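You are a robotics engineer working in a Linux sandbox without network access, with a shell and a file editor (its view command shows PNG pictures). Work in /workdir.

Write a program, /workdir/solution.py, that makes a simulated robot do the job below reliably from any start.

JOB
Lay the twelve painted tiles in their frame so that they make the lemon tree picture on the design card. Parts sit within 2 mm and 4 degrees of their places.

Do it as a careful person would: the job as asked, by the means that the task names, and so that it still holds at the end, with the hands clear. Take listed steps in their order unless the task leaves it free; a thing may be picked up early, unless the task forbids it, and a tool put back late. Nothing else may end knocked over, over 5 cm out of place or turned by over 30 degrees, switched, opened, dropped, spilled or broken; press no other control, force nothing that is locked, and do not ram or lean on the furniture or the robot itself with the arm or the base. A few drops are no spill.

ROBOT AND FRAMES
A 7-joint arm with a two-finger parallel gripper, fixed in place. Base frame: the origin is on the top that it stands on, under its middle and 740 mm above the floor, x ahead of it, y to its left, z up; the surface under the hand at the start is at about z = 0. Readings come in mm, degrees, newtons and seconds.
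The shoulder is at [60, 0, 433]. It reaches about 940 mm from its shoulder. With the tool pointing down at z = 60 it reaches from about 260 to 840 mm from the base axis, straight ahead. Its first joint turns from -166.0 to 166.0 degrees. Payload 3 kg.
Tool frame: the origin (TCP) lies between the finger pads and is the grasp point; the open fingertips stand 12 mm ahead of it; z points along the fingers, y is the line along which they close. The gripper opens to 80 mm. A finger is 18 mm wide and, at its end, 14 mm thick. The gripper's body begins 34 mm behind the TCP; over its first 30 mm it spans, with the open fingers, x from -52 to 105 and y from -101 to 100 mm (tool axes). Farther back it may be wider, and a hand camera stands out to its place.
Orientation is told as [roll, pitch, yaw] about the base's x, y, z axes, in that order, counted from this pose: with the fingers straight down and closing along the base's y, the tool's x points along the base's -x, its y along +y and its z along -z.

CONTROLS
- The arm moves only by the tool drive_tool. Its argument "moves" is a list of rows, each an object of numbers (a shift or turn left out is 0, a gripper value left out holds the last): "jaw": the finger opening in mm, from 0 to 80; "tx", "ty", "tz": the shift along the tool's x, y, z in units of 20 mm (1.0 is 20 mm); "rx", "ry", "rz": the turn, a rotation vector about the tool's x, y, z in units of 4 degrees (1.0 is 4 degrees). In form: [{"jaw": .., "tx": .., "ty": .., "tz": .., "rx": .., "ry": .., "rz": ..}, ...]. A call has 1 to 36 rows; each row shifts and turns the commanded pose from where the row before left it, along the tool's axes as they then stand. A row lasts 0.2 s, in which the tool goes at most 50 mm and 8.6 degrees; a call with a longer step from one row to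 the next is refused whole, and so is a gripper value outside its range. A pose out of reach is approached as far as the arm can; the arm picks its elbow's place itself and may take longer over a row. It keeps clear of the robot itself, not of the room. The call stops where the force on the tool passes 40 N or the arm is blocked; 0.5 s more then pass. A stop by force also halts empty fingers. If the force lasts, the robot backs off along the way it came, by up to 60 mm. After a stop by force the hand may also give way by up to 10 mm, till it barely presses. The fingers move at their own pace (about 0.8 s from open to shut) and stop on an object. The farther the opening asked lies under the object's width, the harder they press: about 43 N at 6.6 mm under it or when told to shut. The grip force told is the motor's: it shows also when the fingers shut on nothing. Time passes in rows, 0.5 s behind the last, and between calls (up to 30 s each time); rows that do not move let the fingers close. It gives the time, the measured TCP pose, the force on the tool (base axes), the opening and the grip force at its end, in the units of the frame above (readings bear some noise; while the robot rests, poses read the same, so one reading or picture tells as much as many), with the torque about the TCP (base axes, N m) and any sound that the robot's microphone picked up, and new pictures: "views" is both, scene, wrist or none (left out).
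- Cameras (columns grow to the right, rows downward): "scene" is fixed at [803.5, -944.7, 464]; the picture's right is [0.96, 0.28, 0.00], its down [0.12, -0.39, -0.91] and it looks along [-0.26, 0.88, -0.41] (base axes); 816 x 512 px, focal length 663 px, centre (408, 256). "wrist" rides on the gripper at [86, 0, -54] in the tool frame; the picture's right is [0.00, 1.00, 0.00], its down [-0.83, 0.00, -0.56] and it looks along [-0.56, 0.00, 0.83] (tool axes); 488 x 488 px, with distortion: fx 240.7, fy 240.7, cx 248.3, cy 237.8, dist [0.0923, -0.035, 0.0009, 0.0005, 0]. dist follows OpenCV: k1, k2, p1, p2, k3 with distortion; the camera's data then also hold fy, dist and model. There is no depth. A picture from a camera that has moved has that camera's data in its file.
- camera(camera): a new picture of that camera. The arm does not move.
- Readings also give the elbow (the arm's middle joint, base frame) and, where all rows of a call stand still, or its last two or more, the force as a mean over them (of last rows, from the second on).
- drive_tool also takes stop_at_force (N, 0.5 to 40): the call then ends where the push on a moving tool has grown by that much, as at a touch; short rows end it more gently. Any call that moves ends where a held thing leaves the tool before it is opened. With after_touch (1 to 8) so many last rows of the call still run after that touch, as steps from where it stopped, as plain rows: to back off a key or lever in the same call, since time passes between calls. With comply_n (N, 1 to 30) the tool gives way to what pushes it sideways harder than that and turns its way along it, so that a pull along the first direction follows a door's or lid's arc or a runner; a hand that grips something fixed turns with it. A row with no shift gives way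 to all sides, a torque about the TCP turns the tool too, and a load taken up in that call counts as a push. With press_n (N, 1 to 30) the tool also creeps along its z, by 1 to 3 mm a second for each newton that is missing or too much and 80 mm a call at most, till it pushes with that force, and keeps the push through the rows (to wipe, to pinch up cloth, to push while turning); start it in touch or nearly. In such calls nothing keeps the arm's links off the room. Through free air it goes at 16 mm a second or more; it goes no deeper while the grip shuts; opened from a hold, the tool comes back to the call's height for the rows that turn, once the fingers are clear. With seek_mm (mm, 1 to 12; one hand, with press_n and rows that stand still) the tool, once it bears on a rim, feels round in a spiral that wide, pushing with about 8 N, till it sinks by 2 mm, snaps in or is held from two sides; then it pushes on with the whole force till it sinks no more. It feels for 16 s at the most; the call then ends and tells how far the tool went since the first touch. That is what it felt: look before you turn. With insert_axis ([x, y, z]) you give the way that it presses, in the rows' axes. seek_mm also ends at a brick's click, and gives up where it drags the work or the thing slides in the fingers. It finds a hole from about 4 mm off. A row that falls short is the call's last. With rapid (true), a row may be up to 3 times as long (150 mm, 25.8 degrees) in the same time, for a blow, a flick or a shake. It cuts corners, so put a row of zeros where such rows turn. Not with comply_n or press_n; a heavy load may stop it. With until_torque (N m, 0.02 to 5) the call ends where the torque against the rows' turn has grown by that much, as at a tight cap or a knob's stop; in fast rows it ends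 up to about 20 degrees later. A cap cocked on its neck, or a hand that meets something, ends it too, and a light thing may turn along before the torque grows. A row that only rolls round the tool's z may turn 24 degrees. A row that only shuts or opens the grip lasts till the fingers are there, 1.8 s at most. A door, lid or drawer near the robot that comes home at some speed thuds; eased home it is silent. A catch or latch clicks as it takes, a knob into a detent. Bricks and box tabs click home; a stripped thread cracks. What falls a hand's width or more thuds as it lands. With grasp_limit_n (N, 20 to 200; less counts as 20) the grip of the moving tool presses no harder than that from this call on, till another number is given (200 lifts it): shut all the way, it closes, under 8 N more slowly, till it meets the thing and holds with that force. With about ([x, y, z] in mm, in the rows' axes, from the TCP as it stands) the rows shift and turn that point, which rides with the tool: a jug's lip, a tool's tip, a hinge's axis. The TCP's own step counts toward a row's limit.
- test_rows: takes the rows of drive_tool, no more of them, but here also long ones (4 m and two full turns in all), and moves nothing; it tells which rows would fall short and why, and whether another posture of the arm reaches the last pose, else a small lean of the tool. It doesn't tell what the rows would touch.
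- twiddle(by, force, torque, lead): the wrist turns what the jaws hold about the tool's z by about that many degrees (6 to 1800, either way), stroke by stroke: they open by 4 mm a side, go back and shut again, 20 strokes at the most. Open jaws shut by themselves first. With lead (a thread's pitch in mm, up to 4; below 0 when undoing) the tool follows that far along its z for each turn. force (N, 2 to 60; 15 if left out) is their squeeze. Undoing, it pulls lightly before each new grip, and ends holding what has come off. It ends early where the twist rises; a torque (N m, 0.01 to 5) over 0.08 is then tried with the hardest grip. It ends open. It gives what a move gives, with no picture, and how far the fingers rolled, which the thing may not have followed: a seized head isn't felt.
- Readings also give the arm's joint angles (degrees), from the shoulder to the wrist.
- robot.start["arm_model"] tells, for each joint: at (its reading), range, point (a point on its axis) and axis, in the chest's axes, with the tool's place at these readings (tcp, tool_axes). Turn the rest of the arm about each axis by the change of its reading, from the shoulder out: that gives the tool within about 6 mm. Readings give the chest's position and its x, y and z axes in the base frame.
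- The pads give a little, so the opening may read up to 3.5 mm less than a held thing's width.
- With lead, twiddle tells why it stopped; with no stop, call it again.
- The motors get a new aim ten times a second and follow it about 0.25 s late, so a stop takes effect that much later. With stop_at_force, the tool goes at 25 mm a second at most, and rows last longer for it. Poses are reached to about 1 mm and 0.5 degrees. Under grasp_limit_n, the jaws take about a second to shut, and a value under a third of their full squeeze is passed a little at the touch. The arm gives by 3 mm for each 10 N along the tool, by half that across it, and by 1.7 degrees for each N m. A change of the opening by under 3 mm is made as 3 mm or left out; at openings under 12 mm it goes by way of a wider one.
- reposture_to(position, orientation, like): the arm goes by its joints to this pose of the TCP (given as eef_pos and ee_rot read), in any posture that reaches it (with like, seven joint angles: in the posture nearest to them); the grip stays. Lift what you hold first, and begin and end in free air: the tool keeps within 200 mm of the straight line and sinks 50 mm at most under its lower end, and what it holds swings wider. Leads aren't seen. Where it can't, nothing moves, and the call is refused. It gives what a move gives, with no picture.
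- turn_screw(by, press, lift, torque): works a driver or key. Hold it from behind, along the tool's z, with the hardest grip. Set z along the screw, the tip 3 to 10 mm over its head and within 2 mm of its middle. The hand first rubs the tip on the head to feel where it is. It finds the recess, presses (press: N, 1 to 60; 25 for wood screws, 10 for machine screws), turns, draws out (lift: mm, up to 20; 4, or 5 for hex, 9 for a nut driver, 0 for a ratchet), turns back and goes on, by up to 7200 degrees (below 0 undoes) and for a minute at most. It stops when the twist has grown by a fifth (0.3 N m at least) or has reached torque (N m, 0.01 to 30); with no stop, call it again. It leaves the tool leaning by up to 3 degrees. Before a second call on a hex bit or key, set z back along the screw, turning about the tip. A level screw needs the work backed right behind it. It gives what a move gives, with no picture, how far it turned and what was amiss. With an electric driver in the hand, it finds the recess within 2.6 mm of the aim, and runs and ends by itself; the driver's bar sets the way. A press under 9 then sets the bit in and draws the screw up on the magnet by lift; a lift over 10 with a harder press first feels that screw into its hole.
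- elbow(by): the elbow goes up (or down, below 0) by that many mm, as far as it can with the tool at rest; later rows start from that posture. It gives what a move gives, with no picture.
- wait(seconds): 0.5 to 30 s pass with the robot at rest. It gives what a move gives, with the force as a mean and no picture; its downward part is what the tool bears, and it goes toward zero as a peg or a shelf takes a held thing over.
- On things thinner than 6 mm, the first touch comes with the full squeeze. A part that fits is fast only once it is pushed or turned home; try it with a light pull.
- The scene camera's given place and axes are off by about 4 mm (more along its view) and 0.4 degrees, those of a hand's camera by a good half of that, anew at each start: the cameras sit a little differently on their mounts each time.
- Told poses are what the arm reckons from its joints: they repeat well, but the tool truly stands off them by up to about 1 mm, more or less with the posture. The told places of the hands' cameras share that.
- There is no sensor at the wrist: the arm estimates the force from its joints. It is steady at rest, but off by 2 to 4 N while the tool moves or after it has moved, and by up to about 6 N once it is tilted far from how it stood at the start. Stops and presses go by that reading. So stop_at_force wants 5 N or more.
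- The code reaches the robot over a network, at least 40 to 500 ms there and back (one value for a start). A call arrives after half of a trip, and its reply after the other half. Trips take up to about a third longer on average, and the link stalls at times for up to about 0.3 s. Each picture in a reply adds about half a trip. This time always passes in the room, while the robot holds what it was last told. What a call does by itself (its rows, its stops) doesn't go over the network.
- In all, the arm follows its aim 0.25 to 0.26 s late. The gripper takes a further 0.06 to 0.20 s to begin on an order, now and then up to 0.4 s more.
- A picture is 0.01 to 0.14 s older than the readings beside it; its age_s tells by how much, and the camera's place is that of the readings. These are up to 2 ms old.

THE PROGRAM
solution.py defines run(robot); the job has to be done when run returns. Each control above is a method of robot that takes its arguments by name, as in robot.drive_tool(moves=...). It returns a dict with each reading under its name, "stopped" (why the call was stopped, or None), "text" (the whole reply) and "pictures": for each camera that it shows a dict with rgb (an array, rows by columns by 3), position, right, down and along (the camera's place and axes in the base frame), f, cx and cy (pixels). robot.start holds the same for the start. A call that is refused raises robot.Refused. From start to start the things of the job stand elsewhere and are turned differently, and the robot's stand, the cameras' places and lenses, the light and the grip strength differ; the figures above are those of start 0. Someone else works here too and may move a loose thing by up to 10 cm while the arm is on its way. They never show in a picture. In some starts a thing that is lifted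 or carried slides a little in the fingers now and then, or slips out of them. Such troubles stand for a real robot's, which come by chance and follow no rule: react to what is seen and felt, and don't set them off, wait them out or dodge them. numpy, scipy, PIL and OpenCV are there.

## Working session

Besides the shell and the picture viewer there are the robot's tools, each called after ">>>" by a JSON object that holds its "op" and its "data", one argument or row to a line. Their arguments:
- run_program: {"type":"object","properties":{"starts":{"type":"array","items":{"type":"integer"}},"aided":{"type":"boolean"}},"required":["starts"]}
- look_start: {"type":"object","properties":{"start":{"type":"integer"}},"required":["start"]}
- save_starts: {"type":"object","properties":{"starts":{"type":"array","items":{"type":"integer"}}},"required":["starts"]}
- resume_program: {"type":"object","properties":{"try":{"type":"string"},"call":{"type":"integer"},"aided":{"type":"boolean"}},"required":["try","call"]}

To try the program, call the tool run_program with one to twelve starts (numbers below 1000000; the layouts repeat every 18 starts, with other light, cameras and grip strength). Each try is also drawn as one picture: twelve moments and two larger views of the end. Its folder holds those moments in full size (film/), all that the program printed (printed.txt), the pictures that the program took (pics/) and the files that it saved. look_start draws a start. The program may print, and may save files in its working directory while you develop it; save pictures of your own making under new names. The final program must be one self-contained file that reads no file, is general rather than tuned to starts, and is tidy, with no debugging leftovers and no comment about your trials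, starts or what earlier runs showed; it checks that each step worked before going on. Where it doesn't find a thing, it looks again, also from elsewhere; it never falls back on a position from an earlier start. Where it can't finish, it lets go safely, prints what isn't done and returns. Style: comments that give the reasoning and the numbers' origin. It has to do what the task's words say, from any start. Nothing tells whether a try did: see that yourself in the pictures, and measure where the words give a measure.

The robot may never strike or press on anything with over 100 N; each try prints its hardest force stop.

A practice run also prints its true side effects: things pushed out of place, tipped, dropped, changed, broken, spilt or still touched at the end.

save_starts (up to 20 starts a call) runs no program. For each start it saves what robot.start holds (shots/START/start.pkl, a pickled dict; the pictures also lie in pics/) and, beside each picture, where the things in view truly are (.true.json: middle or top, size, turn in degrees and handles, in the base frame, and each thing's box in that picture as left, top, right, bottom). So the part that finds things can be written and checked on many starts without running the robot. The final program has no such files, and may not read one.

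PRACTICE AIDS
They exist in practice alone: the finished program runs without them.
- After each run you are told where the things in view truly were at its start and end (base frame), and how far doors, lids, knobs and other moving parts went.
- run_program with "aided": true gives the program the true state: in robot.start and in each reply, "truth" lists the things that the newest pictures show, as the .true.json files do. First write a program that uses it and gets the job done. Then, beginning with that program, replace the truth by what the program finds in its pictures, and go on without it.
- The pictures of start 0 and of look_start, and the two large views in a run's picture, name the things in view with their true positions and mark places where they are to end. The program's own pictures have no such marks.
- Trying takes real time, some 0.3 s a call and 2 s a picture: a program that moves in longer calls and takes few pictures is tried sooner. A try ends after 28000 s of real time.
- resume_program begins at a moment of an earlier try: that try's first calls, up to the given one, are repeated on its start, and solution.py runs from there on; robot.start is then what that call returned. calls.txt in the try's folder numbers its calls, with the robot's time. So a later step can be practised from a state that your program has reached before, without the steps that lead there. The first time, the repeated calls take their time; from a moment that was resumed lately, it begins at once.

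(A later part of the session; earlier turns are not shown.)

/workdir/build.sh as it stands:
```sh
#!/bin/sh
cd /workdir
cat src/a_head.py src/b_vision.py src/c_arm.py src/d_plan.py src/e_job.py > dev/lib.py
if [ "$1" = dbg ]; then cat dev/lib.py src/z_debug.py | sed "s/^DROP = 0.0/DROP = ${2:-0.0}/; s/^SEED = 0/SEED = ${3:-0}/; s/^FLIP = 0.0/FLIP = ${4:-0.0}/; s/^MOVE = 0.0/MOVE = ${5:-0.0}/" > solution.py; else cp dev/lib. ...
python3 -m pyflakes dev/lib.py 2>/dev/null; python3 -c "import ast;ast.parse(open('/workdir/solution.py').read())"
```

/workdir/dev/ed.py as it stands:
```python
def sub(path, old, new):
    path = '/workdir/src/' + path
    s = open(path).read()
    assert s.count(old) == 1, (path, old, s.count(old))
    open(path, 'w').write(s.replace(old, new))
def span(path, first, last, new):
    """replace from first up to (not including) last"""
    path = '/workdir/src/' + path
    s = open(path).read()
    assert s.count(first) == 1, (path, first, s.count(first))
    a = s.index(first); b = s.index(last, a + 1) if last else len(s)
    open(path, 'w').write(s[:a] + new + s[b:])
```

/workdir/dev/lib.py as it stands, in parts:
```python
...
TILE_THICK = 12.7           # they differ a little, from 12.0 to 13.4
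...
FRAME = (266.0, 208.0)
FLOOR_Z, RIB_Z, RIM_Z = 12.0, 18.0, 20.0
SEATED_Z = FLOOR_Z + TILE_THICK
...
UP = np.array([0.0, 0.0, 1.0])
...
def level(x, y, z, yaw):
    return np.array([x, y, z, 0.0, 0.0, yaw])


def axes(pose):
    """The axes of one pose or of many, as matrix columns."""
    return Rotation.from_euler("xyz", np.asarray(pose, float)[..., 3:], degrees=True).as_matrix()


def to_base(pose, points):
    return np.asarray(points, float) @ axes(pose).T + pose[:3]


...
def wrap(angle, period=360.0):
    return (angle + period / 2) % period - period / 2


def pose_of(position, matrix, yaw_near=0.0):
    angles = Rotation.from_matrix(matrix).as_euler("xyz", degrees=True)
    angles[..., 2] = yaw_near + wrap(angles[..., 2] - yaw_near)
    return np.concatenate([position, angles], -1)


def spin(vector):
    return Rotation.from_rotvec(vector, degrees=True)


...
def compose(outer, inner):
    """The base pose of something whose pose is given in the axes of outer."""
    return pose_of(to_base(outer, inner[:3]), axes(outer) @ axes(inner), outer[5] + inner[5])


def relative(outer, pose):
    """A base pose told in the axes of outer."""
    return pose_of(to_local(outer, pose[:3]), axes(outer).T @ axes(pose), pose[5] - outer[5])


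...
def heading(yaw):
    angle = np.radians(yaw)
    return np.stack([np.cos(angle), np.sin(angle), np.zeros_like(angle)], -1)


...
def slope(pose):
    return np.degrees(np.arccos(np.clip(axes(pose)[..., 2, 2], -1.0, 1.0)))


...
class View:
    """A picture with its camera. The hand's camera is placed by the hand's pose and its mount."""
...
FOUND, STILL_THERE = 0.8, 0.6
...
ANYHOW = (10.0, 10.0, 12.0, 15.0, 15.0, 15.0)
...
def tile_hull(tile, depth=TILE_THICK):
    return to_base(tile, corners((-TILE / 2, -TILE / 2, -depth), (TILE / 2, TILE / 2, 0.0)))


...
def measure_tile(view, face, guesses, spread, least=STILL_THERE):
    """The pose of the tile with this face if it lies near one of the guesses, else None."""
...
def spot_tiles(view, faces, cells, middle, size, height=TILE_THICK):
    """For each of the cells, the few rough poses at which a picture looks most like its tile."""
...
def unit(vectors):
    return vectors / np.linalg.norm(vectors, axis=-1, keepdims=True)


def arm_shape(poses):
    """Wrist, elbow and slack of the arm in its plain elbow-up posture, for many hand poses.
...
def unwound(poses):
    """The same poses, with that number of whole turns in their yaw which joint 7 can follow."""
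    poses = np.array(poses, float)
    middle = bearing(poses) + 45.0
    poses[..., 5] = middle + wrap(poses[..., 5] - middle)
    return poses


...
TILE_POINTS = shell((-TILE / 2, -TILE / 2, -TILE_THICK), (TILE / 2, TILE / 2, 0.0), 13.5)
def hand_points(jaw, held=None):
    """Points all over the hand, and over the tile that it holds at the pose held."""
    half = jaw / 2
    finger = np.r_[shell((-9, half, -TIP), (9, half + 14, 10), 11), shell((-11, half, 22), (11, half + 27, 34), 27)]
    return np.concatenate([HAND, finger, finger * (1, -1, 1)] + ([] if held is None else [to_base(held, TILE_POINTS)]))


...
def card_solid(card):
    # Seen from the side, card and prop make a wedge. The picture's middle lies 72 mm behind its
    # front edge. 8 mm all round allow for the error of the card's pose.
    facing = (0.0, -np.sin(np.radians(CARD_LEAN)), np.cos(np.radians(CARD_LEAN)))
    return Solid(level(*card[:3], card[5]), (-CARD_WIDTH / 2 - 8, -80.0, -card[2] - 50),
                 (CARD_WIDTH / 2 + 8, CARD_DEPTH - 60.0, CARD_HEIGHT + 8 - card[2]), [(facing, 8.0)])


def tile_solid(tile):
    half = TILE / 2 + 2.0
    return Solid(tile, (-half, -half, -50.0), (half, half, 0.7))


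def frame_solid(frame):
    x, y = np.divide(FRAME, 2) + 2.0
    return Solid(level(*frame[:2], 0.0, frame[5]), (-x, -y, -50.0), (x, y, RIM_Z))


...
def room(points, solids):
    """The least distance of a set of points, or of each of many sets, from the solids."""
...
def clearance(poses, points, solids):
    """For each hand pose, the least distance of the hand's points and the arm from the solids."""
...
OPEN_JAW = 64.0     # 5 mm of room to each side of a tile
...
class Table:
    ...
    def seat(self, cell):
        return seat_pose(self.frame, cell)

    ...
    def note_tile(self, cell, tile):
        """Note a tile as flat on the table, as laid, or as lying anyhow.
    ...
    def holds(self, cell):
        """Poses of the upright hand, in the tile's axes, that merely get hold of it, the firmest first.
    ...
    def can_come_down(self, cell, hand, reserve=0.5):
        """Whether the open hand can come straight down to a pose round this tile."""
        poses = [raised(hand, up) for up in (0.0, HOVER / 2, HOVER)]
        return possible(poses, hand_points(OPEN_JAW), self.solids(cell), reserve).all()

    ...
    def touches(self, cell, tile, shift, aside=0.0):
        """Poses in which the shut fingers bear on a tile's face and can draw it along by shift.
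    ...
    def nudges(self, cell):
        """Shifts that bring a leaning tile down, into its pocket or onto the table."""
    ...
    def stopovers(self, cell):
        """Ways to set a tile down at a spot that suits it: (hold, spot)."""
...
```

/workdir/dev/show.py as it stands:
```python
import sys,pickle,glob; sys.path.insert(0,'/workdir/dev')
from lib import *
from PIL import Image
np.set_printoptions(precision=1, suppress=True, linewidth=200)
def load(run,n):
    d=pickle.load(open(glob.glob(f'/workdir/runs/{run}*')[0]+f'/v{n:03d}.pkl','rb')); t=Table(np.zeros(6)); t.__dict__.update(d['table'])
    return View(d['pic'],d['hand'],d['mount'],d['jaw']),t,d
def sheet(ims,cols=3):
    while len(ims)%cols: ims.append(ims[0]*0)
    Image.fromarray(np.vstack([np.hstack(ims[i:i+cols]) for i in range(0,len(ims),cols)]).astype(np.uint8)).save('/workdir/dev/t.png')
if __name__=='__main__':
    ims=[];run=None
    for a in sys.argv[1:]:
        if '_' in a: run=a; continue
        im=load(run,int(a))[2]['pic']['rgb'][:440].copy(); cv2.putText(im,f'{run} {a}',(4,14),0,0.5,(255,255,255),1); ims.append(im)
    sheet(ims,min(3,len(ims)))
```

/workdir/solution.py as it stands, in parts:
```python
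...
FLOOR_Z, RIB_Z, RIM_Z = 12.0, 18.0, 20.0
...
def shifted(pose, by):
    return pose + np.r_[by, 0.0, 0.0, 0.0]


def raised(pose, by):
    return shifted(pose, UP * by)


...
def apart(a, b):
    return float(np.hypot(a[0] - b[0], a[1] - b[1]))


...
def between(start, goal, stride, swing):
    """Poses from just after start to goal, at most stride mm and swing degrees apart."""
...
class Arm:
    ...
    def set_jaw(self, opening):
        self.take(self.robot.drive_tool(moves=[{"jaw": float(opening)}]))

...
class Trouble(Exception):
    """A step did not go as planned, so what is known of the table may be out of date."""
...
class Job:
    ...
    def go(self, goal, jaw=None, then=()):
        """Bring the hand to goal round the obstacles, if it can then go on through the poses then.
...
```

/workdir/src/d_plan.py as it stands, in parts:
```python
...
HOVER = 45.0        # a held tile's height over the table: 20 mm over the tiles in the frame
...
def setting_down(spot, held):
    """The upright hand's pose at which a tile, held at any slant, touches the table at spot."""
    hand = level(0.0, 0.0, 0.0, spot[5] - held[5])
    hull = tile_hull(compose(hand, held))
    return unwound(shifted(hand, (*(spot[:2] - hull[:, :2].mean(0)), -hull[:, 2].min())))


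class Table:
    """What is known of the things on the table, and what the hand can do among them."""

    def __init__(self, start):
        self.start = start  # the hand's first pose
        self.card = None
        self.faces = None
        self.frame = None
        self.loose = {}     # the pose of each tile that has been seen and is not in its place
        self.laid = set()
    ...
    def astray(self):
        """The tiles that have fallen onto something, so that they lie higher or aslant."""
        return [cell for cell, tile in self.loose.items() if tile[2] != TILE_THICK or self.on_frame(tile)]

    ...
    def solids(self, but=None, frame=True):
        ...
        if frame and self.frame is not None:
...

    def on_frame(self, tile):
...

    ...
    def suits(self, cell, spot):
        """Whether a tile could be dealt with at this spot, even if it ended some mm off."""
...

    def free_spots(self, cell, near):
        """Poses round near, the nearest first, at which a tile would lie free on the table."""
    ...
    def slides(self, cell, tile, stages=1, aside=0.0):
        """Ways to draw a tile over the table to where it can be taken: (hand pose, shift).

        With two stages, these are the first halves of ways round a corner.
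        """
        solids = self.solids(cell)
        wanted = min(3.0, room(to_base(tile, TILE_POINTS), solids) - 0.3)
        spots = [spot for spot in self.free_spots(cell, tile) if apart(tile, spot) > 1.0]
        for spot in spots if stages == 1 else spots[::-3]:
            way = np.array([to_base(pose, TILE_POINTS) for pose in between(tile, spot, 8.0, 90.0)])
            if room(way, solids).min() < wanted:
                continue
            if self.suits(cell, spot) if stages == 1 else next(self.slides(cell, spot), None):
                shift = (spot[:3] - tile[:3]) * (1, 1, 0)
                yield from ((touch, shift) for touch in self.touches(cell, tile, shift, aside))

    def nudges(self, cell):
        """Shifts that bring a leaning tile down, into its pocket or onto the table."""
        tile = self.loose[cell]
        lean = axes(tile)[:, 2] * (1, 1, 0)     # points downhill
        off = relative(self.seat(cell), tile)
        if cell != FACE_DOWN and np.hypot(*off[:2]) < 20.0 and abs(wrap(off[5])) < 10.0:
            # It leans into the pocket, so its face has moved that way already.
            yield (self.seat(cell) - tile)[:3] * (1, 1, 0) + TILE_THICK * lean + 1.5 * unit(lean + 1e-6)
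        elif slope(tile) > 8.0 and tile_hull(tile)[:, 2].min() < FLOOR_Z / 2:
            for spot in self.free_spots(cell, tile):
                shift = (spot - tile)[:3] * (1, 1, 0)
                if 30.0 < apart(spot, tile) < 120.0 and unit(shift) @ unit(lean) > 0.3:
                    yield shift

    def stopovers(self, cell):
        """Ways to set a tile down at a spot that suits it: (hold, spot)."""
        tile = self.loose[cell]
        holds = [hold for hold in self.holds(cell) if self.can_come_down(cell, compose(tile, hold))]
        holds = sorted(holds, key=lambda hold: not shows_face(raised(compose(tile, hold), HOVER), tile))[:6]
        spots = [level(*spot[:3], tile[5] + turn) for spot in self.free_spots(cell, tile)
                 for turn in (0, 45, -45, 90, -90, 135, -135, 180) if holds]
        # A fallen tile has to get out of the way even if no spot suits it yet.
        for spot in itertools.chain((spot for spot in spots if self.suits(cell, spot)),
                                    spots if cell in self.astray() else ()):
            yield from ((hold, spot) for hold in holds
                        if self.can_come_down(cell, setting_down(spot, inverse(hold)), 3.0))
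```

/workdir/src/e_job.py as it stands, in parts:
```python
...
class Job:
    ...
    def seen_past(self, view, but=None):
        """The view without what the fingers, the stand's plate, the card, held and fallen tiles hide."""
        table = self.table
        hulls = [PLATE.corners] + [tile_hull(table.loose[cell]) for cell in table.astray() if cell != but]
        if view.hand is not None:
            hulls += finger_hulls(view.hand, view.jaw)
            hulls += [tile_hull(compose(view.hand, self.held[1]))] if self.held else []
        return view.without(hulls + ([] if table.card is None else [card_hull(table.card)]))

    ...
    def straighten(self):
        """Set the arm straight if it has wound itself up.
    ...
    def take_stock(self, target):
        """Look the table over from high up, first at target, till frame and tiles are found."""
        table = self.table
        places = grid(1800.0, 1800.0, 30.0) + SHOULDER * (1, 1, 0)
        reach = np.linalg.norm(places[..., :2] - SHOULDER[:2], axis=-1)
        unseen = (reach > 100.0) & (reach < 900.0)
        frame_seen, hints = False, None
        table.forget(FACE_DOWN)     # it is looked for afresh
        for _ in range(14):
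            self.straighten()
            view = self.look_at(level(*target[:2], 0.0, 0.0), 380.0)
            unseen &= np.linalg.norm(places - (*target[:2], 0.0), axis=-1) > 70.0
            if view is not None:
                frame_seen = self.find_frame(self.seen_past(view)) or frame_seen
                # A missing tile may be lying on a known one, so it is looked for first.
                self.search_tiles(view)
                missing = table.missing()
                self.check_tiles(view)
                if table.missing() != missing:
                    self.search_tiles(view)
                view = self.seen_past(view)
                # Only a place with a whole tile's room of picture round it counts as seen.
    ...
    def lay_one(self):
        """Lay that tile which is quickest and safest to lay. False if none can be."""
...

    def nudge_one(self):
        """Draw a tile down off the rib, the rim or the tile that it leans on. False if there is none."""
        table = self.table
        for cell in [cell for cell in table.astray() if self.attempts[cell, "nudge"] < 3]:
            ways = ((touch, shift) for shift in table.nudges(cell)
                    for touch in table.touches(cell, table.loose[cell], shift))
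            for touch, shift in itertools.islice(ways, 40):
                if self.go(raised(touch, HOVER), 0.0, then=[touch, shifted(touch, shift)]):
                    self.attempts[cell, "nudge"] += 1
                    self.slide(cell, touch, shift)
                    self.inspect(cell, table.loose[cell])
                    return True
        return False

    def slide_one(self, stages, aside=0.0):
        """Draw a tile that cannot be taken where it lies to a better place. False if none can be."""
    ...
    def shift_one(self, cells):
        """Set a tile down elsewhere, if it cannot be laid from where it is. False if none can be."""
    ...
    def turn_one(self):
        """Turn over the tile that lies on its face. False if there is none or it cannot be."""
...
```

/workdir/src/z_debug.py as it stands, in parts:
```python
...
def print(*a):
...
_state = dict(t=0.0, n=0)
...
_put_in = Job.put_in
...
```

View /workdir/dev/t.png

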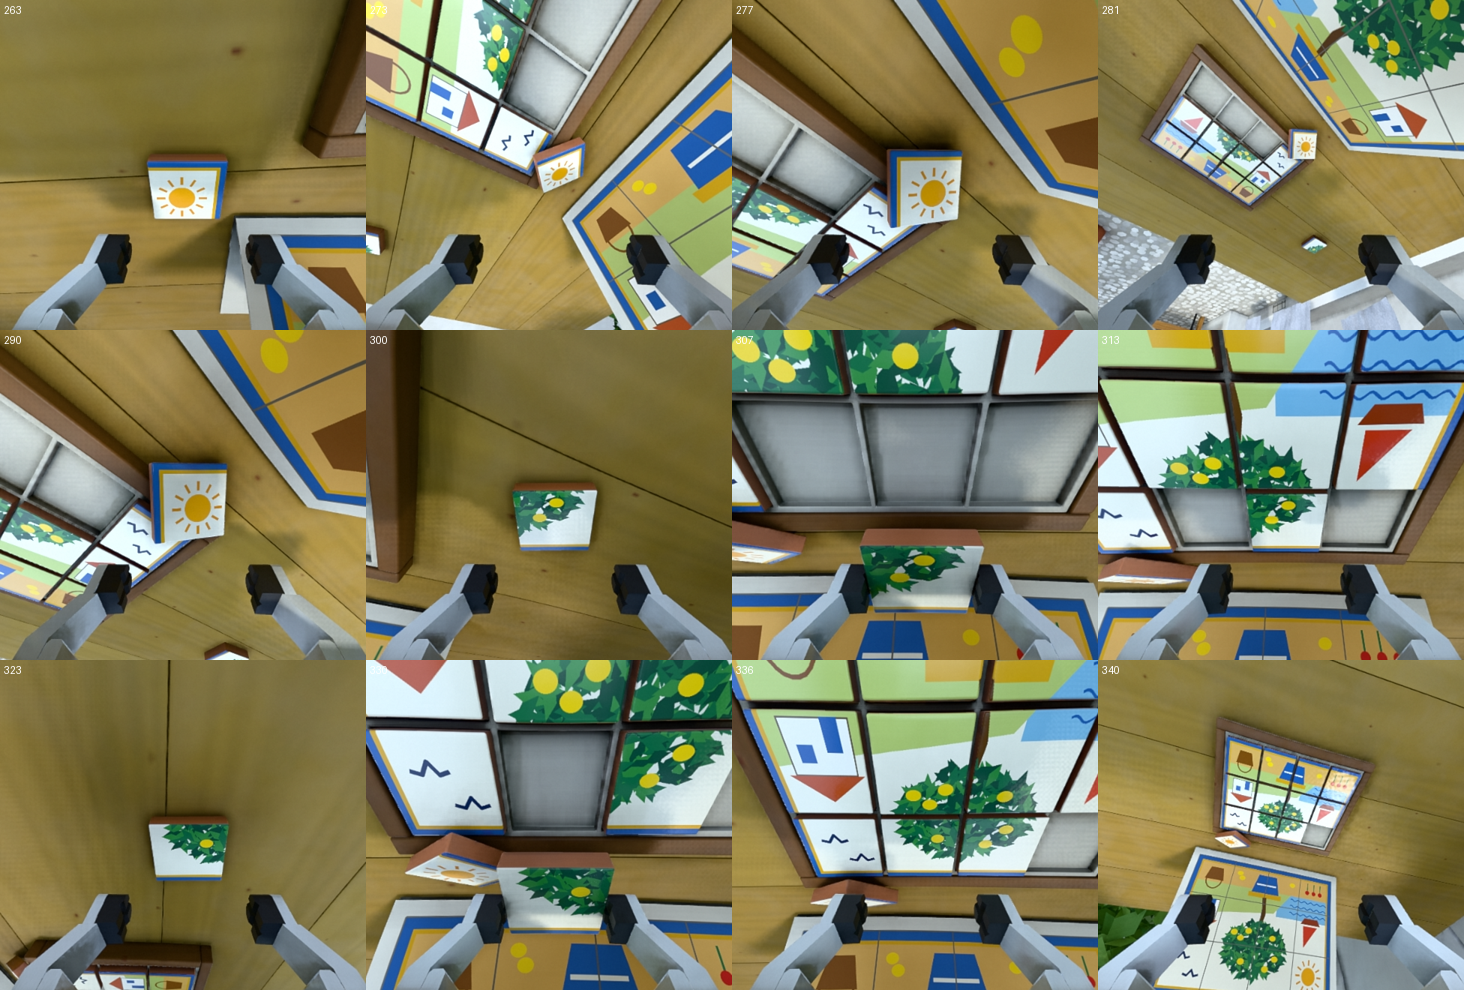

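```bash
cd /workdir/dev; cat > t_l.py <<'E'
from show import *
import json
def pic(run,n):
    j=json.load(open(f'/workdir/runs/{run}/pics/{n:03d}_wrist.json')); j={k:(np.array(v) if isinstance(v,list) else v) for k,v in j.items()}
    j['rgb']=np.array(Image.open(f'/workdir/runs/{run}/pics/{n:03d}_wrist.png').convert('RGB')); return View(j)
_,t,d=load('034_start46',40)
t.loose={}; t.laid=set(range(1,12))
if __name__=='__main__':
  print(t.card,t.frame)
  for n in (273,277,290):
    v=pic('041_start64',n); near=level(677,-139,SEATED_Z,-10)
    g=[near]+[s for h in (TILE_THICK,SEATED_Z+6) for s in spot_tiles(v,t.faces,[0],near,280.,h)[0]]
    p=measure_tile(v,t.faces[0],g,ANYHOW,FOUND); print(n,p,None if p is None else (slope(p),tile_hull(p)[:,2].min(),relative(t.frame,p)))
    if p is None: continue
    t.note_tile(0,p)
    N=list(t.nudges(0)); print(' nudges',len(N),[np.round(s[:2]) for s in N][:12],[len(list(t.touches(0,p,s))) for s in N])
    H=[h for h in t.holds(0) if t.can_come_down(0,compose(p,h))]; print(' holds',len(H))
    for h in list(t.holds(0))[:4]+list(t.holds(0))[-4:]:
        hp=unwound(compose(p,h)); print('   ',hp,[round(float(clearance(hp[None],hand_points(OPEN_JAW),[s])[0]),1) for s in (card_solid(t.card),frame_solid(t.frame),tile_solid(t.seat(3)))],arm_shape(hp[None])[2])
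E
python3 t_l.py
```

```text
[706.6  22.4 126.5  60.    0.  -46.8] [ 537.3 -155.1   17.7    0.2    0.4  -44.9]
273 [ 678.1 -142.6   37.    21.3   21.3   88.9] (np.float64(29.771463230663674), np.float64(6.992825132308301), array([ 90.8, 108.3,  19.5,  21.1,  21.7, 133.7]))
 nudges 0 [] []
 holds 20
    [ 675.8 -144.7   32.8   -0.     0.    88.9] [3.5, 0.8, -4.1] [51.6]
    [ 675.8 -144.7   32.1   -0.     0.   170.8] [-1.6, 0.1, -4.5] [14.]
    [ 675.8 -144.7   32.8    0.     0.   -91.1] [3.5, 0.8, -4.1] [30.1]
    [ 675.8 -144.7   32.1    0.     0.    -9.2] [-1.6, 0.1, -4.5] [51.5]
    [ 675.5 -161.5   43.4   -0.     0.    88.9] [19.0, 11.4, 6.5] [52.7]
    [ 692.5 -147.4   30.1   -0.     0.   170.8] [-11.6, -1.9, -0.1] [14.1]
    [ 676.1 -127.9   30.3    0.     0.   -91.1] [-7.9, -1.7, 0.8] [28.6]
    [ 659.1 -142.    42.2    0.     0.    -9.2] [12.4, 10.2, 5.5] [49.8]
277 [ 680.5 -135.1   32.1  -24.6   18.1  -10.4] (np.float64(30.21089431863213), np.float64(2.069861718491339), array([ 87.2, 115.2,  14.6, -24.9,  17.9,  34.4]))
 nudges 0 [] []
 holds 4
    [ 678.3 -137.4   26.5    0.     0.   -10.4] [-11.1, -5.5, -10.2] [51.3]
    [ 678.3 -137.4   28.7    0.    -0.    87.7] [-3.5, -3.3, -6.7] [51.4]
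    [ 678.3 -137.4   26.5   -0.     0.   169.6] [-11.1, -5.5, -10.2] [15.8]
    [ 678.3 -137.4   28.7    0.     0.   -92.3] [-3.5, -3.3, -6.7] [28.3]
    [ 661.4 -134.3   36.1    0.     0.   -10.4] [2.5, 4.1, -0.7] [49.5]
    [ 677.6 -153.9   39.8    0.    -0.    87.7] [12.3, 7.8, 2.9] [52.5]
    [ 695.1 -140.5   24.8   -0.     0.   169.6] [-20.7, -7.2, 0.1] [15.9]
    [ 678.9 -120.9   25.6    0.     0.   -92.3] [-15.2, -6.4, 4.4] [26.8]
290 [ 681.1 -136.7   30.7  -23.9   17.6  -10. ] (np.float64(29.367576550540193), np.float64(1.042229732968611), array([ 88.7, 114.6,  13.2, -24.2,  17.4,  34.8]))
 nudges 0 [] []
 holds 2
    [ 678.9 -138.9   25.3    0.    -0.   -10. ] [-11.0, -6.7, -11.4] [51.4]
    [ 678.9 -138.9   27.5   -0.     0.    87.7] [-3.5, -4.5, -8.2] [51.5]
    [ 678.9 -138.9   25.3   -0.     0.   170. ] [-11.0, -6.7, -11.4] [15.3]
    [ 678.9 -138.9   27.5    0.    -0.   -92.3] [-3.5, -4.5, -8.2] [28.3]
    [ 662.  -135.9   34.7    0.    -0.   -10. ] [2.6, 2.7, -2.0] [49.5]
    [ 678.3 -155.5   38.5   -0.     0.    87.7] [12.2, 6.5, 1.5] [52.6]
    [ 695.8 -141.9   23.8   -0.     0.   170. ] [-20.6, -8.2, 1.8] [15.4]
    [ 679.6 -122.3   24.6    0.    -0.   -92.3] [-15.3, -7.4, 3.6] [26.8]
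```

```bash
cd /workdir/dev; cat > t_mc2.py <<'E'
from show import *
import time
def tables():
    for s in range(32,50):
        run=('031' if s<=40 else '034')+f'_start{s}'
        n=int(sorted(glob.glob(f'/workdir/runs/{run}/v*.pkl'))[-1][-7:-4]); yield s,load(run,n)[1]
def leaner(rng,t,cardside):
    for _ in range(200):
        k=rng.integers(4); n=heading(90.0*k); half=np.divide(FRAME,2); e=np.cross(UP,n)
        p=n*half[k%2]+e*rng.uniform(-1,1)*half[1-k%2]+UP*(RIM_Z-RIB_Z)
        if (axes(t.frame)@n@unit((t.card-t.frame)[:3]*(1,1,0))>0.6)!=cardside: continue
        yaw=rng.uniform(0,360); ext=27*(abs(np.cos(np.radians(yaw)))+abs(np.sin(np.radians(yaw))))
        d=rng.uniform(0,ext-4); s=np.degrees(np.arcsin(RIM_Z/(d+ext)))
        R=spin(e*s).as_matrix()
        tile=compose(level(*t.frame[:2],RIB_Z,t.frame[5]),pose_of(p+R@(n*d+UP*TILE_THICK),R@spin(UP*yaw).as_matrix()))
        if room(to_base(tile,TILE_POINTS),[card_solid(t.card)])>-7: return tile
def has(t,cell):
    tile=t.loose[cell]
    a=any(next(t.touches(cell,tile,s),None) is not None for s in t.nudges(cell))
    b=next(t.stopovers(cell),None) is not None
    c=hasattr(t,'drags') and any(next(t.touches(cell,tile,s),None) is not None for s in t.drags(cell))
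    return a,b,c
if __name__=='__main__':
    side=bool(int(sys.argv[1])); rng=np.random.default_rng(1); tot=collections.Counter()
    for s,t in tables():
        for i in range(int(sys.argv[2])):
            t.loose={}; t.laid=set(range(1,12)); tile=leaner(rng,t,side)
            if tile is None: continue
            t.loose[0]=tile; r=has(t,0); tot[r]+=1
            if not any(r): print(s,relative(t.frame,tile)[:3],round(slope(tile)),round(wrap(tile[5]-t.frame[5],90)),end=' | ',flush=True)
    print('\n',side,dict(tot))
E
(timeout 560 python3 t_mc2.py 0 10 > mc_0.txt 2>&1 &); timeout 560 python3 t_mc2.py 1 10 > mc_1.txt 2>&1; sleep 3; cat mc_0.txt mc_1.txt
```

```text
32 [  87.2 -125.6    7.1] 21 -31 | 33 [126.5 136.2   6.1] 18 -29 | 33 [132.4 130.7   7.2] 19 -33 | 37 [-39.1 126.8   6.9] 21 31 | 37 [ 36.  114.7  10.8] 27 -40 | 37 [ 97.7 119.6   9. ] 24 -45 | 37 [-25.7 122.4   7.9] 23 24 | 39 [ 94.8 134.6   6. ] 18 -41 | 39 [ 92.3 119.    9.5] 24 -38 | 41 [ 34.  121.7   8.7] 24 -28 | 41 [ 19.6 126.6   7.8] 20 -36 | 41 [ -3.5 130.9   6.8] 19 25 | 41 [-42.  128.9   7.3] 20 -30 | 42 [-156.3  -52.6    7.4] 21 29 | 42 [-148.5    9.8    9.5] 25 -26 | 42 [-145.9   34.8   10.5] 26 44 | 44 [  9.3 120.7   9.2] 23 32 | 44 [ 26.  119.3   9.7] 24 42 | 44 [-13.4 126.5   7.7] 21 -36 | 45 [ 10.  122.8   8.9] 23 28 | 46 [-111.   135.1    5.2] 17 -42 | 46 [ 47.1 123.1   7.6] 22 -39 | 47 [  8.4 121.3   9. ] 23 34 | 47 [ 38.2 125.2   8.2] 21 -39 | 47 [-45.7 122.6   8.4] 22 -35 | 47 [-77.  114.9  10.8] 28 -38 | 47 [113.5 129.    7.7] 20 35 | 
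 True {(True, True, False): 81, (False, False, False): 26, (False, True, False): 58, (True, False, False): 15}
```

```bash
cd /workdir/dev; sleep 100; cat mc_0.txt; python3 - <<'E'
from ed import *
f='../src/d_plan.py'
sub(f,'''        solids = self.solids(cell)
        wanted = min(3.0, room(to_base(tile, TILE_POINTS), solids) - 0.3)
        spots = [spot for spot in self.free_spots(cell, tile) if apart(tile, spot) > 1.0]
        for spot in spots if stages == 1 else spots[::-3]:
            way = np.array([to_base(pose, TILE_POINTS) for pose in between(tile, spot, 8.0, 90.0)])
            if room(way, solids).min() < wanted:
                continue
            if self.suits(cell, spot) if stages == 1 else next(self.slides(cell, spot), None):
                shift = (spot[:3] - tile[:3]) * (1, 1, 0)
                yield from ((touch, shift) for touch in self.touches(cell, tile, shift, aside))
''','''        solids = self.solids(cell)
        spots = [spot for spot in self.free_spots(cell, tile) if apart(tile, spot) > 1.0]
        for spot in spots if stages == 1 else spots[::-3]:
            shift = (spot - tile)[:3] * (1, 1, 0)
            if way_is_clear(tile, shift, solids) \\
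                    and (self.suits(cell, spot) if stages == 1 else next(self.slides(cell, spot), None)):
                yield from ((touch, shift) for touch in self.touches(cell, tile, shift, aside))
''')
sub(f,'''class Table:
''','''def way_is_clear(tile, shift, solids):
    """Whether a tile that is drawn along by shift keeps 3 mm off the solids, or as far as it is now."""
    steps = np.linspace(0.0, 1.0, 2 + int(np.linalg.norm(shift) / 8.0))
    rooms = room(to_base(tile, TILE_POINTS) + steps[:, None, None] * shift, solids)
    return rooms.min() >= min(3.0, rooms[0] - 0.3)


def leans_on_table(tile):
    return slope(tile) > 8.0 and tile_hull(tile)[:, 2].min() < FLOOR_Z * 0.75


class Table:
''')
sub(f,'''        elif slope(tile) > 8.0 and tile_hull(tile)[:, 2].min() < FLOOR_Z / 2:
''','''        elif leans_on_table(tile):
''')
sub(f,'''    def stopovers(self, cell):
''','''    def drags(self, cell):
        """Shifts that draw a tile along the rim and off its end, for when the card is in the way downhill."""
        tile, others = self.loose[cell], self.solids(cell, frame=False)
        for far, turn in itertools.product(range(40, 330, 20), range(0, 360, 90)) if leans_on_table(tile) else ():
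            shift = far * heading(self.frame[5] + turn)
            if unit(shift) @ unit(axes(tile)[:, 2] * (1, 1, 0)) > -0.3 and way_is_clear(tile, shift, others) \\
                    and not self.on_frame(shifted(tile, shift - 10.0 * unit(shift))):
                yield shift

    def stopovers(self, cell):
''')
f='../src/e_job.py'
sub(f,'''    def nudge_one(self):
''','''    def nudge_one(self, shifts):
''')
sub(f,'''if self.attempts[cell, "nudge"] < 3]:
            ways = ((touch, shift) for shift in table.nudges(cell)
                    for touch in table.touches(cell, table.loose[cell], shift))
''','''if self.attempts[cell, shifts] < 3]:
            ways = ((touch, shift) for shift in shifts(cell)
                    for touch in table.touches(cell, table.loose[cell], shift))
''')
sub(f,'''self.attempts[cell, "nudge"] += 1''','''self.attempts[cell, shifts] += 1''')
sub(f,'''        self.straighten()
        # A fallen tile comes first, for it is in the way of the others.
        return (self.nudge_one() or self.shift_one(self.table.astray()) or self.lay_one()
                or self.turn_one() or self.slide_one(1) or self.shift_one(list(self.table.loose))
''','''        table = self.table
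        self.straighten()
        # A fallen tile comes first, for it is in the way of the others.
        return (self.nudge_one(table.nudges) or self.shift_one(table.astray()) or self.nudge_one(table.drags)
                or self.lay_one() or self.turn_one() or self.slide_one(1) or self.shift_one(list(table.loose))
''')
E
cd ..; ./build.sh; awk 'length>120' solution.py; cd dev; timeout 450 python3 t_mc2.py 1 10
```

```text
32 [  87.2 -125.6    7.1] 21 -31 | 
 False {(True, True, False): 134, (False, False, False): 1, (False, True, False): 9, (True, False, False): 36}

 True {(True, True, True): 81, (False, False, True): 26, (False, True, True): 58, (True, False, True): 15}
```

```bash
cd /workdir/dev; python3 - <<'E'
from ed import *
sub('../src/d_plan.py','FLOOR_Z * 0.75','FLOOR_Z / 2')
E
cat > gap_tail.py <<'E'

_drops = [0]
def _put_in3(self, cell, grip):
    rng, t = _state["rng"], self.table
    if _drops[0] < 5 and len(t.laid) >= 2 * _drops[0]:
        for _ in range(60):
            k = rng.integers(4); n = heading(90.0 * k); half = np.divide(FRAME, 2)
            if axes(t.frame) @ n @ unit((t.card - t.frame)[:3] * (1, 1, 0)) < 0.6: continue
            p = n * (half[k % 2] + rng.uniform(2, 18)) + np.cross(UP, n) * rng.uniform(-0.9, 0.9) * half[1 - k % 2]
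            spot = compose(t.frame, level(*p, rng.uniform(-180, 180)))
            if self.go(raised(setting_down(spot, self.held[1]), HOVER - 8.0)):
                _drops[0] += 1
                self.arm.set_jaw(62.0); print("  DROPPED", cell, relative(t.frame, spot)); raise Trouble("test drop")
    _put_in(self, cell, grip)
Job.put_in = _put_in3
_step_b = Job.step
_tried = set()
def _step3(self):
    t = self.table
    if _drops[0] not in _tried and t.astray():
        _tried.add(_drops[0]); c = t.astray()[0]; print("  BEFORE", relative(t.frame, t.loose[c]), round(slope(t.loose[c])))
        if self.nudge_one(t.drags):
            print("  DRAGGED", c, c in t.loose and (relative(t.frame, t.loose[c]), c in t.astray())); return True
    return _step_b(self)
Job.step = _step3
E
cd ..; ./build.sh dbg; cat dev/gap_tail.py >> solution.py
```

```text
(no output)
```

>>> {"op": "run_program", "data": {
  "starts": [37,41,44,47]
}}

```text
start 37: the program ran to its end; ended at 1367 s after 700 calls; force stops 1, the hardest at 40 N; side effects: none; picture: runs/042_start37/film.png
truly, at the start (base frame, mm): tile frame middle [348.0, -305.0, 10.0], turned 4.0 degrees; painted tile middle [546.0, -278.0, 6.0], turned -12.0 degrees; painted tile middle [325.0, -605.0, 6.0], turned -112.0 degrees; painted tile middle [722.0, -369.0, 6.0], turned -177.0 degrees; painted tile middle [6.0, -312.0, 6.0], turned 162.0 degrees; painted tile middle [643.0, -475.0, 6.0], turned -19.0 degrees; painted tile middle [594.0, -159.0, 6.0], turned 99.0 degrees; painted tile middle [375.0, -522.0, 6.0], turned -82.0 degrees; painted tile middle [84.0, -176.0, 6.0], turned 29.0 degrees; painted tile middle [706.0, -144.0, 7.0], turned 48.0 degrees; painted tile middle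 [141.0, -298.0, 7.0], turned 32.0 degrees; painted tile middle [513.0, -518.0, 7.0], turned -86.0 degrees; painted tile middle [-2.0, -401.0, 7.0], turned -77.0 degrees; design card middle [342.0, -48.0, 133.0], turned 4.0 degrees
truly, at the end (base frame, mm): tile frame middle [348.0, -305.0, 10.0], turned 4.0 degrees; painted tile middle [257.0, -254.0, 18.0], turned 4.0 degrees; painted tile middle [315.0, -249.0, 18.0], turned 4.0 degrees; painted tile middle [373.0, -245.0, 18.0], turned 5.0 degrees; painted tile middle [430.0, -240.0, 18.0], turned 4.0 degrees; painted tile middle [262.0, -311.0, 18.0], turned 4.0 degrees; painted tile middle [319.0, -306.0, 18.0], turned 4.0 degrees; painted tile middle [377.0, -303.0, 18.0], turned 5.0 degrees; painted tile middle [435.0, -298.0, 18.0], turned 5.0 degrees; painted tile middle [266.0, -369.0, 19.0], turned 5.0 degrees; painted tile middle [324.0, -365.0, 19.0], turned 4.0 degrees; painted tile middle [381.0, -360.0, 19.0], turned 4.0 degrees; painted tile middle [439.0, -356.0, 19.0], turned 4.0 degrees; design card middle [342.0, -39.0, 133.0], turned 3.0 degrees
Looking again: tile 12 is not where it was.
Done: all twelve tiles lie in the frame as on the card.

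start 41: the program ran to its end; ended at 624 s after 373 calls; force stops 0; side effects: none; picture: runs/042_start41/film.png
truly, at the start (base frame, mm): tile frame middle [527.0, -98.0, 10.0], turned -48.0 degrees; painted tile middle [778.0, -378.0, 6.0], turned -178.0 degrees; painted tile middle [291.0, -197.0, 6.0], turned -104.0 degrees; painted tile middle [803.0, -215.0, 6.0], turned 105.0 degrees; painted tile middle [309.0, 268.0, 6.0], turned 38.0 degrees; painted tile middle [621.0, -496.0, 6.0], turned -46.0 degrees; painted tile middle [691.0, -245.0, 6.0], turned 164.0 degrees; painted tile middle [376.0, 18.0, 6.0], turned 48.0 degrees; painted tile middle [465.0, 204.0, 6.0], turned -46.0 degrees; painted tile middle [580.0, -368.0, 7.0], turned -90.0 degrees; painted tile middle [411.0, 144.0, 7.0], turned -150.0 degrees; painted tile middle [438.0, -315.0, 7.0], turned 127.0 degrees; painted tile middle [267.0, 2.0, 7.0], turned -44.0 degrees; design card middle [705.0, 104.0, 133.0], turned -52.0 degrees
truly, at the end (base frame, mm): tile frame middle [527.0, -98.0, 10.0], turned -48.0 degrees; painted tile middle [513.0, 6.0, 18.0], turned -48.0 degrees; painted tile middle [621.0, 2.0, 6.0], turned -129.0 degrees; painted tile middle [589.0, -80.0, 18.0], turned -48.0 degrees; painted tile middle [627.0, -124.0, 18.0], turned -48.0 degrees; painted tile middle [469.0, -32.0, 18.0], turned -48.0 degrees; painted tile middle [507.0, -76.0, 18.0], turned -48.0 degrees; painted tile middle [545.0, -120.0, 18.0], turned -48.0 degrees; painted tile middle [584.0, -163.0, 18.0], turned -48.0 degrees; painted tile middle [425.0, -71.0, 19.0], turned -48.0 degrees; painted tile middle [464.0, -114.0, 19.0], turned -49.0 degrees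; painted tile middle [591.0, 51.0, 13.0], turned 45.0 degrees; painted tile middle [541.0, -201.0, 19.0], turned -48.0 degrees; design card middle [705.0, 104.0, 133.0], turned -52.0 degrees
Not done: tiles [2, 11] (counted row by row) are not in their places.

start 44: the program ran to its end; ended at 958 s after 522 calls; force stops 1, the hardest at 40 N; side effects: none; picture: runs/042_start44/film.png
truly, at the start (base frame, mm): tile frame middle [360.0, 297.0, 10.0], turned -12.0 degrees; painted tile middle [420.0, 70.0, 6.0], turned -98.0 degrees; painted tile middle [188.0, 106.0, 6.0], turned 87.0 degrees; painted tile middle [561.0, 136.0, 6.0], turned 93.0 degrees; painted tile middle [147.0, 262.0, 6.0], turned -175.0 degrees; painted tile middle [704.0, 393.0, 6.0], turned -134.0 degrees; painted tile middle [682.0, 291.0, 6.0], turned 107.0 degrees; painted tile middle [-28.0, 380.0, 6.0], turned -27.0 degrees; painted tile middle [674.0, 204.0, 7.0], turned -115.0 degrees; painted tile middle [147.0, 377.0, 7.0], turned -68.0 degrees; painted tile middle [586.0, 368.0, 7.0], turned -86.0 degrees; painted tile middle [51.0, 264.0, 7.0], turned 19.0 degrees; design card middle [331.0, 557.0, 133.0], turned 3.0 degrees
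truly, at the end (base frame, mm): tile frame middle [360.0, 297.0, 10.0], turned -12.0 degrees; painted tile middle [288.0, 372.0, 18.0], turned -12.0 degrees; painted tile middle [345.0, 360.0, 18.0], turned -12.0 degrees; painted tile middle [401.0, 347.0, 18.0], turned -13.0 degrees; painted tile middle [513.0, 388.0, 20.0], turned 128.0 degrees; painted tile middle [275.0, 315.0, 18.0], turned -12.0 degrees; painted tile middle [332.0, 302.0, 18.0], turned -12.0 degrees; painted tile middle [389.0, 290.0, 18.0], turned -13.0 degrees; painted tile middle [445.0, 277.0, 18.0], turned -12.0 degrees; painted tile middle [263.0, 259.0, 19.0], turned -12.0 degrees; painted tile middle [320.0, 246.0, 19.0], turned -13.0 degrees; painted tile middle [376.0, 234.0, 19.0], turned -13.0 degrees; painted tile middle [433.0, 221.0, 19.0], turned -13.0 degrees; design card middle [331.0, 557.0, 133.0], turned 3.0 degrees
Not done: tiles [4] (counted row by row) are not in their places.

start 47: the program ran to its end; ended at 939 s after 595 calls; force stops 2, the hardest at 40 N; side effects: none; picture: runs/042_start47/film.png
truly, at the start (base frame, mm): tile frame middle [220.0, -440.0, 10.0], turned -90.0 degrees; painted tile middle [284.0, -639.0, 6.0], turned -12.0 degrees; painted tile middle [102.0, -243.0, 6.0], turned -73.0 degrees; painted tile middle [338.0, -737.0, 6.0], turned -19.0 degrees; painted tile middle [195.0, -225.0, 6.0], turned 19.0 degrees; painted tile middle [63.0, -619.0, 6.0], turned 67.0 degrees; painted tile middle [253.0, -783.0, 6.0], turned -170.0 degrees; painted tile middle [15.0, -340.0, 6.0], turned -61.0 degrees; painted tile middle [424.0, -162.0, 6.0], turned -120.0 degrees; painted tile middle [170.0, -667.0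, 7.0], turned 164.0 degrees; painted tile middle [250.0, -2.0, 7.0], turned 86.0 degrees; painted tile middle [88.0, -760.0, 7.0], turned -138.0 degrees; painted tile middle [369.0, -336.0, 7.0], turned 6.0 degrees
truly, at the end (base frame, mm): tile frame middle [220.0, -440.0, 10.0], turned -90.0 degrees; painted tile middle [278.0, -354.0, 18.0], turned -90.0 degrees; painted tile middle [278.0, -411.0, 18.0], turned -90.0 degrees; painted tile middle [278.0, -469.0, 18.0], turned -90.0 degrees; painted tile middle [278.0, -527.0, 18.0], turned -89.0 degrees; painted tile middle [219.0, -353.0, 18.0], turned -90.0 degrees; painted tile middle [220.0, -411.0, 18.0], turned -90.0 degrees; painted tile middle [220.0, -469.0, 18.0], turned -90.0 degrees; painted tile middle [220.0, -527.0, 18.0], turned -90.0 degrees; painted tile middle [162.0, -353.0, 19.0], turned -90.0 degrees; painted tile middle [162.0, -411.0, 19.0], turned -91.0 degrees; painted tile middle [162.0, -469.0, 19.0], turned -90.0 degrees; painted tile middle [162.0, -527.0, 19.0], turned -91.0 degrees; design card middle [511.0, -458.0, 133.0], turned -90.0 degrees
Looking again: a move was stopped.
Looking again: a move was stopped.
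Looking again: a move was stopped.
Looking again: tile 2 did not come up.
Done: all twelve tiles lie in the frame as on the card.
```

```bash
cd /workdir; for s in 37 41 44 47; do echo "== $s"; grep -E "DROPPED|BEFORE|DRAGGED|Looking again: [^t]" runs/042_start$s/log.txt | sed 's/  */ /g; s/array//g' | cut -c1-110; done
```

```text
== 37
 DROPPED 9 [-79.8 106.4 0. 0. 0. -26.4]
 BEFORE [-79.9 123.6 7.8 -23.7 -11. 332.3] 26
 DRAGGED 9 (([-81.5, 137.5, -1.6, -12.8, -8.2, 338.3]), True)
 DROPPED 5 [-50.9 109.8 0. 0. 0. 83.9]
 BEFORE [-98.2 135.4 -5.3 -0.2 -0.1 348. ] 0
 DROPPED 3 [ 66. 121.6 0. 0. 0. -147.4]
 BEFORE [-98.3 135.3 -5.5 -0. -0.1 348.1] 0
 DROPPED 4 [ 30.4 117.4 -0. -0. 0. -128.6]
 BEFORE [-98.2 134.9 -5.2 -0. -0.1 348.1] 0
 DROPPED 7 [-108.2 115.5 0. 0. -0. -51.2]
 BEFORE [ 31.5 129.9 4.7 10.1 -16.7 232.4] 19
== 41
 DROPPED 8 [-109.1 110. 0. 0. 0. 82.7]
 BEFORE [-107.5 124.1 5.9 -0.5 30.5 89.4] 30
 DRAGGED 8 (([-158.9, 126.7, 6.4, -23.3, 2.6, 96.2]), True)
 DROPPED 1 [ 3.2 116.1 -0. 0. 0. -60.4]
 BEFORE [ 3.5 136.5 2.8 -4.2 -27.2 291.7] 27
 DRAGGED 1 (([-12.4, 138.3, -5.4, -0.1, -0.1, 280.6]), False)
 DROPPED 3 [ -68.7 106.6 -0. 0. -0. -169.5]
 BEFORE [-71.1 120.1 9.8 28.4 -5.3 190.1] 29
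 DROPPED 10 [-52.8 115.4 0. 0. 0. 73.8]
 BEFORE [-70.3 149.2 -6.5 -4.9 18.3 93.8] 19
 DROPPED 2 [-106.7 107.6 0. 0. 0. 76.9]
 BEFORE [-70.2 149.2 -6.6 -4.9 18.4 93.7] 19
== 44
 DROPPED 9 [ 11.7 107.8 0. 0. 0. -18. ]
 BEFORE [ 14.5 124.5 4.9 -29.3 0.3 359. ] 29
 DROPPED 10 [117.6 113. 0. 0. 0. 19.1]
 BEFORE [120.6 126.4 6.1 -25.3 3.4 366.6] 26
 DRAGGED 10 (([160.8, 128. , -4.9, 0.1, -0.1, 360.6]), False)
 DROPPED 6 [ 16. 119.8 -0. 0. 0. 163.1]
 DROPPED 4 [ 87.7 114.3 -0. -0. 0. 41.1]
 BEFORE [ 88.5 127.6 8. -15.3 12.2 396.2] 20
 DRAGGED 4 (([118.1, 139.3, 3.6, 0.1, 21.2, 19.2]), True)
 DROPPED 3 [114.6 109.5 -0. 0. 0. 135.5]
 BEFORE [119.2 120. 8.8 18. 16.6 138.8] 24
 DRAGGED 3 False
== 47
 DROPPED 6 [-86.9 118.6 0. 0. 0. 97.1]
 BEFORE [-89.1 131.9 11.3 1.5 7. 103.4] 7
Looking again: a move was stopped.
 DROPPED 6 [ -61. 107.8 0. 0. 0. -128.5]
 BEFORE [-67.1 126.2 1.5 11.7 -20.8 233.6] 24
 DRAGGED 6 (([-74.8, 138.8, 0.3, 5.6, -17.7, 245.6]), True)
 DROPPED 4 [ 16.6 113.3 0. 0. 0. 63.5]
 BEFORE [ 15. 133.1 5.2 -6.6 20.1 432.2] 21
 DRAGGED 4 (([ 23.7, 134.6, 4.1, -4.3, 20.8, 436.6]), True)
 DROPPED 10 [-113.5 118.7 0. 0. 0. -82.8]
 BEFORE [-119.3 135.4 4.3 0.3 -25.2 288.7] 25
 DRAGGED 10 (([-129.5, 135.5, -5. , 0.1, 0. , 284.4]), False)
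Looking again: a move was stopped.
 DROPPED 1 [ 100.7 121.2 -0. 0. 0. -163.4]
Looking again: a move was stopped.
 BEFORE [ -34.2 -122. 6.5 31.1 0.2 360. ] 31
 DRAGGED 9 (([ -35.7, -127.1, 4.2, 27.2, -0.6, 359.8]), True)
```

```bash
cd /workdir; tail -14 runs/042_start41/log.txt | sed 's/  */ /g' | cut -c1-200; tail -22 runs/042_start44/log.txt | sed 's/  */ /g' | cut -c1-200
```

```text
 [597s] locate [0] [ 757.9 -302.1 12.6 -0.4 -0.1 182.5] 
 [601s] feel [] False ('take', 'off', array([ 0.1, 0.4, 0.4, -0.2, -0.1, -0. ]), 'held', None)
 [604s] take [0] True (53.4, array([ 0. , 0. , 3.3, 0. , 0. , 90. ]))
 [610s] look 60 at [550. 40.2 61.7 0. 0. 41.2] q [ 2 38 1 133 -5 10 -33]
 [610s] find_frame [] True [527.1 -97.3 18.2 -0.4 -0.1 -48.3]
 [615s] feel [] True ('put_in', 'off', array([0.9, 0. , 6.5, 0. , 0. , 0.2]), 'held', array([ 0.5, 0.1, -3.3, 0. , 0. , 270.3]))
 [618s] look 61 at [512.9 5.9 77.2 0. 0. 41.6] q [ -2 32 1 141 -6 7 -36]
 [618s] locate [0] [513.3 6.3 24.2 -0.7 0.1 -48.3] ('SEAT', array([ 0.4, 0.6, -0.3, -0.3, 0.2, 0. ]))
 [618s] turn_one [] False 
 [624s] look 62 at [ 472.2 -112.8 298.1 0.2 -0.1 14.7] q [-13 -8 -2 150 0 38 -30]
 [624s] find_frame [] True [526.1 -97.9 17.7 -0.1 -0. -48.4]
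 [624s] search_tiles [] None []
 [624s] turn_one [] False 
Not done: tiles [2, 11] (counted row by row) are not in their places.
 [906s] search_tiles [] None [3]
 [911s] unwind [] None [ 89. -12. 2. 141. 1. 51. -134.]
 [916s] unwind [] None [ 88. -13. 4. 142. 1. 51. -46.]
 [918s] look 86 at [133.2 506.1 298.4 -0.2 0.1 120. ] q [ 82 5 0 134 0 41 -38]
 [918s] find_frame [] False [360. 297.4 18.1 0. -0. -12.4]
 [918s] search_tiles [] None [3]
 [925s] look 87 at [409.1 678.6 394.7 -3.1 9.3 224.6] q [ 59 36 5 74 -4 60 -160]
 [925s] find_frame [] True [359.5 293.6 18.2 0. -0.1 -12.7]
 [925s] search_tiles [] None [3]
 [931s] unwind [] None [ 60. -13. 3. 142. 1. 51. -162.]
 [937s] unwind [] None [ 62. -13. 1. 142. 1. 51. -46.]
 [943s] look 88 at [423.9 -35.2 298. 0.1 -0.1 -44.9] q [ 3 -19 -10 161 -5 38 43]
 [943s] find_frame [] False [359.5 293.6 18.2 0. -0.1 -12.7]
 [943s] search_tiles [] None [3]
 [950s] look 89 at [336.4 425.8 298.2 -0.2 0. 44.8] q [ 40 4 17 135 -2 41 14]
 [950s] find_frame [] True [360.9 296.9 17.8 -0. 0.1 -12.4]
 [950s] search_tiles [] None [3]
 [958s] look 90 at [270.7 260.8 309.1 25.8 -16.1 176.2] q [ 39 -8 13 145 -1 73 -128]
 [958s] find_frame [] True [359.1 296.9 18. 0. -0. -12. ]
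 [958s] search_tiles [] None [3]
 [958s] turn_one [] False 
Not done: tiles [4] (counted row by row) are not in their places.
```

```bash
cd /workdir; grep -A12 "BEFORE \[119.2" runs/042_start44/log.txt | sed 's/  */ /g; s/array//g' | cut -c1-150; n=$(grep -A6 "BEFORE \[119.2" runs/042_start44/log.txt | grep -oE "look [0-9]+" | head -1 | cut -d' ' -f2); echo $n; python3 dev/show.py 042_start44 $((n-2)) $n 90
```

```text
 BEFORE [119.2 120. 8.8 18. 16.6 138.8] 24
 [697s] feel [] True ('slide', 'off', ([ 1.9, 0.1, 12.7, -0.2, -0.1, 0. ]), 'held', None)
 [702s] wipe [] None (([ 58.6, -12.9, 0. ]), ([574.1, 372.8, 70.2, -0.1, -0.1, 40.3]), [-3.1, 0.7, -0.5])
 [704s] look 70 at [572. 385.8 146.5 -0.2 0.2 45.1] q [ 36 40 1 105 -2 35 -7]
 [704s] locate [3] None 
 [704s] inspect [3] None (8, {})
 DRAGGED 3 False
 [704s] turn_one [] False 
 [716s] feel [] True ('slide', 'off', ([0.5, 0.7, 5.7, 0.3, 0. , 0.3]), 'held', None)
 [725s] wipe [] None (([200., 0., 0.]), ([396.1, 117. , 76.7, 13.3, 43.8, 42.8]), [-2.3, -3.0, 0.6])
 [729s] look 71 at [388. 106.4 67. -0.4 -0.2 87.3] q [ 19 30 -6 158 -19 -9 -54]
 [729s] locate [1] [388.7 105.7 12.4 -0. 0.1 87.5] 
 [733s] feel [] False ('take', 'off', ([ 0.2, -0.4, -0.5, 0.2, -0.1, -0.2]), 'held', None)
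70
```

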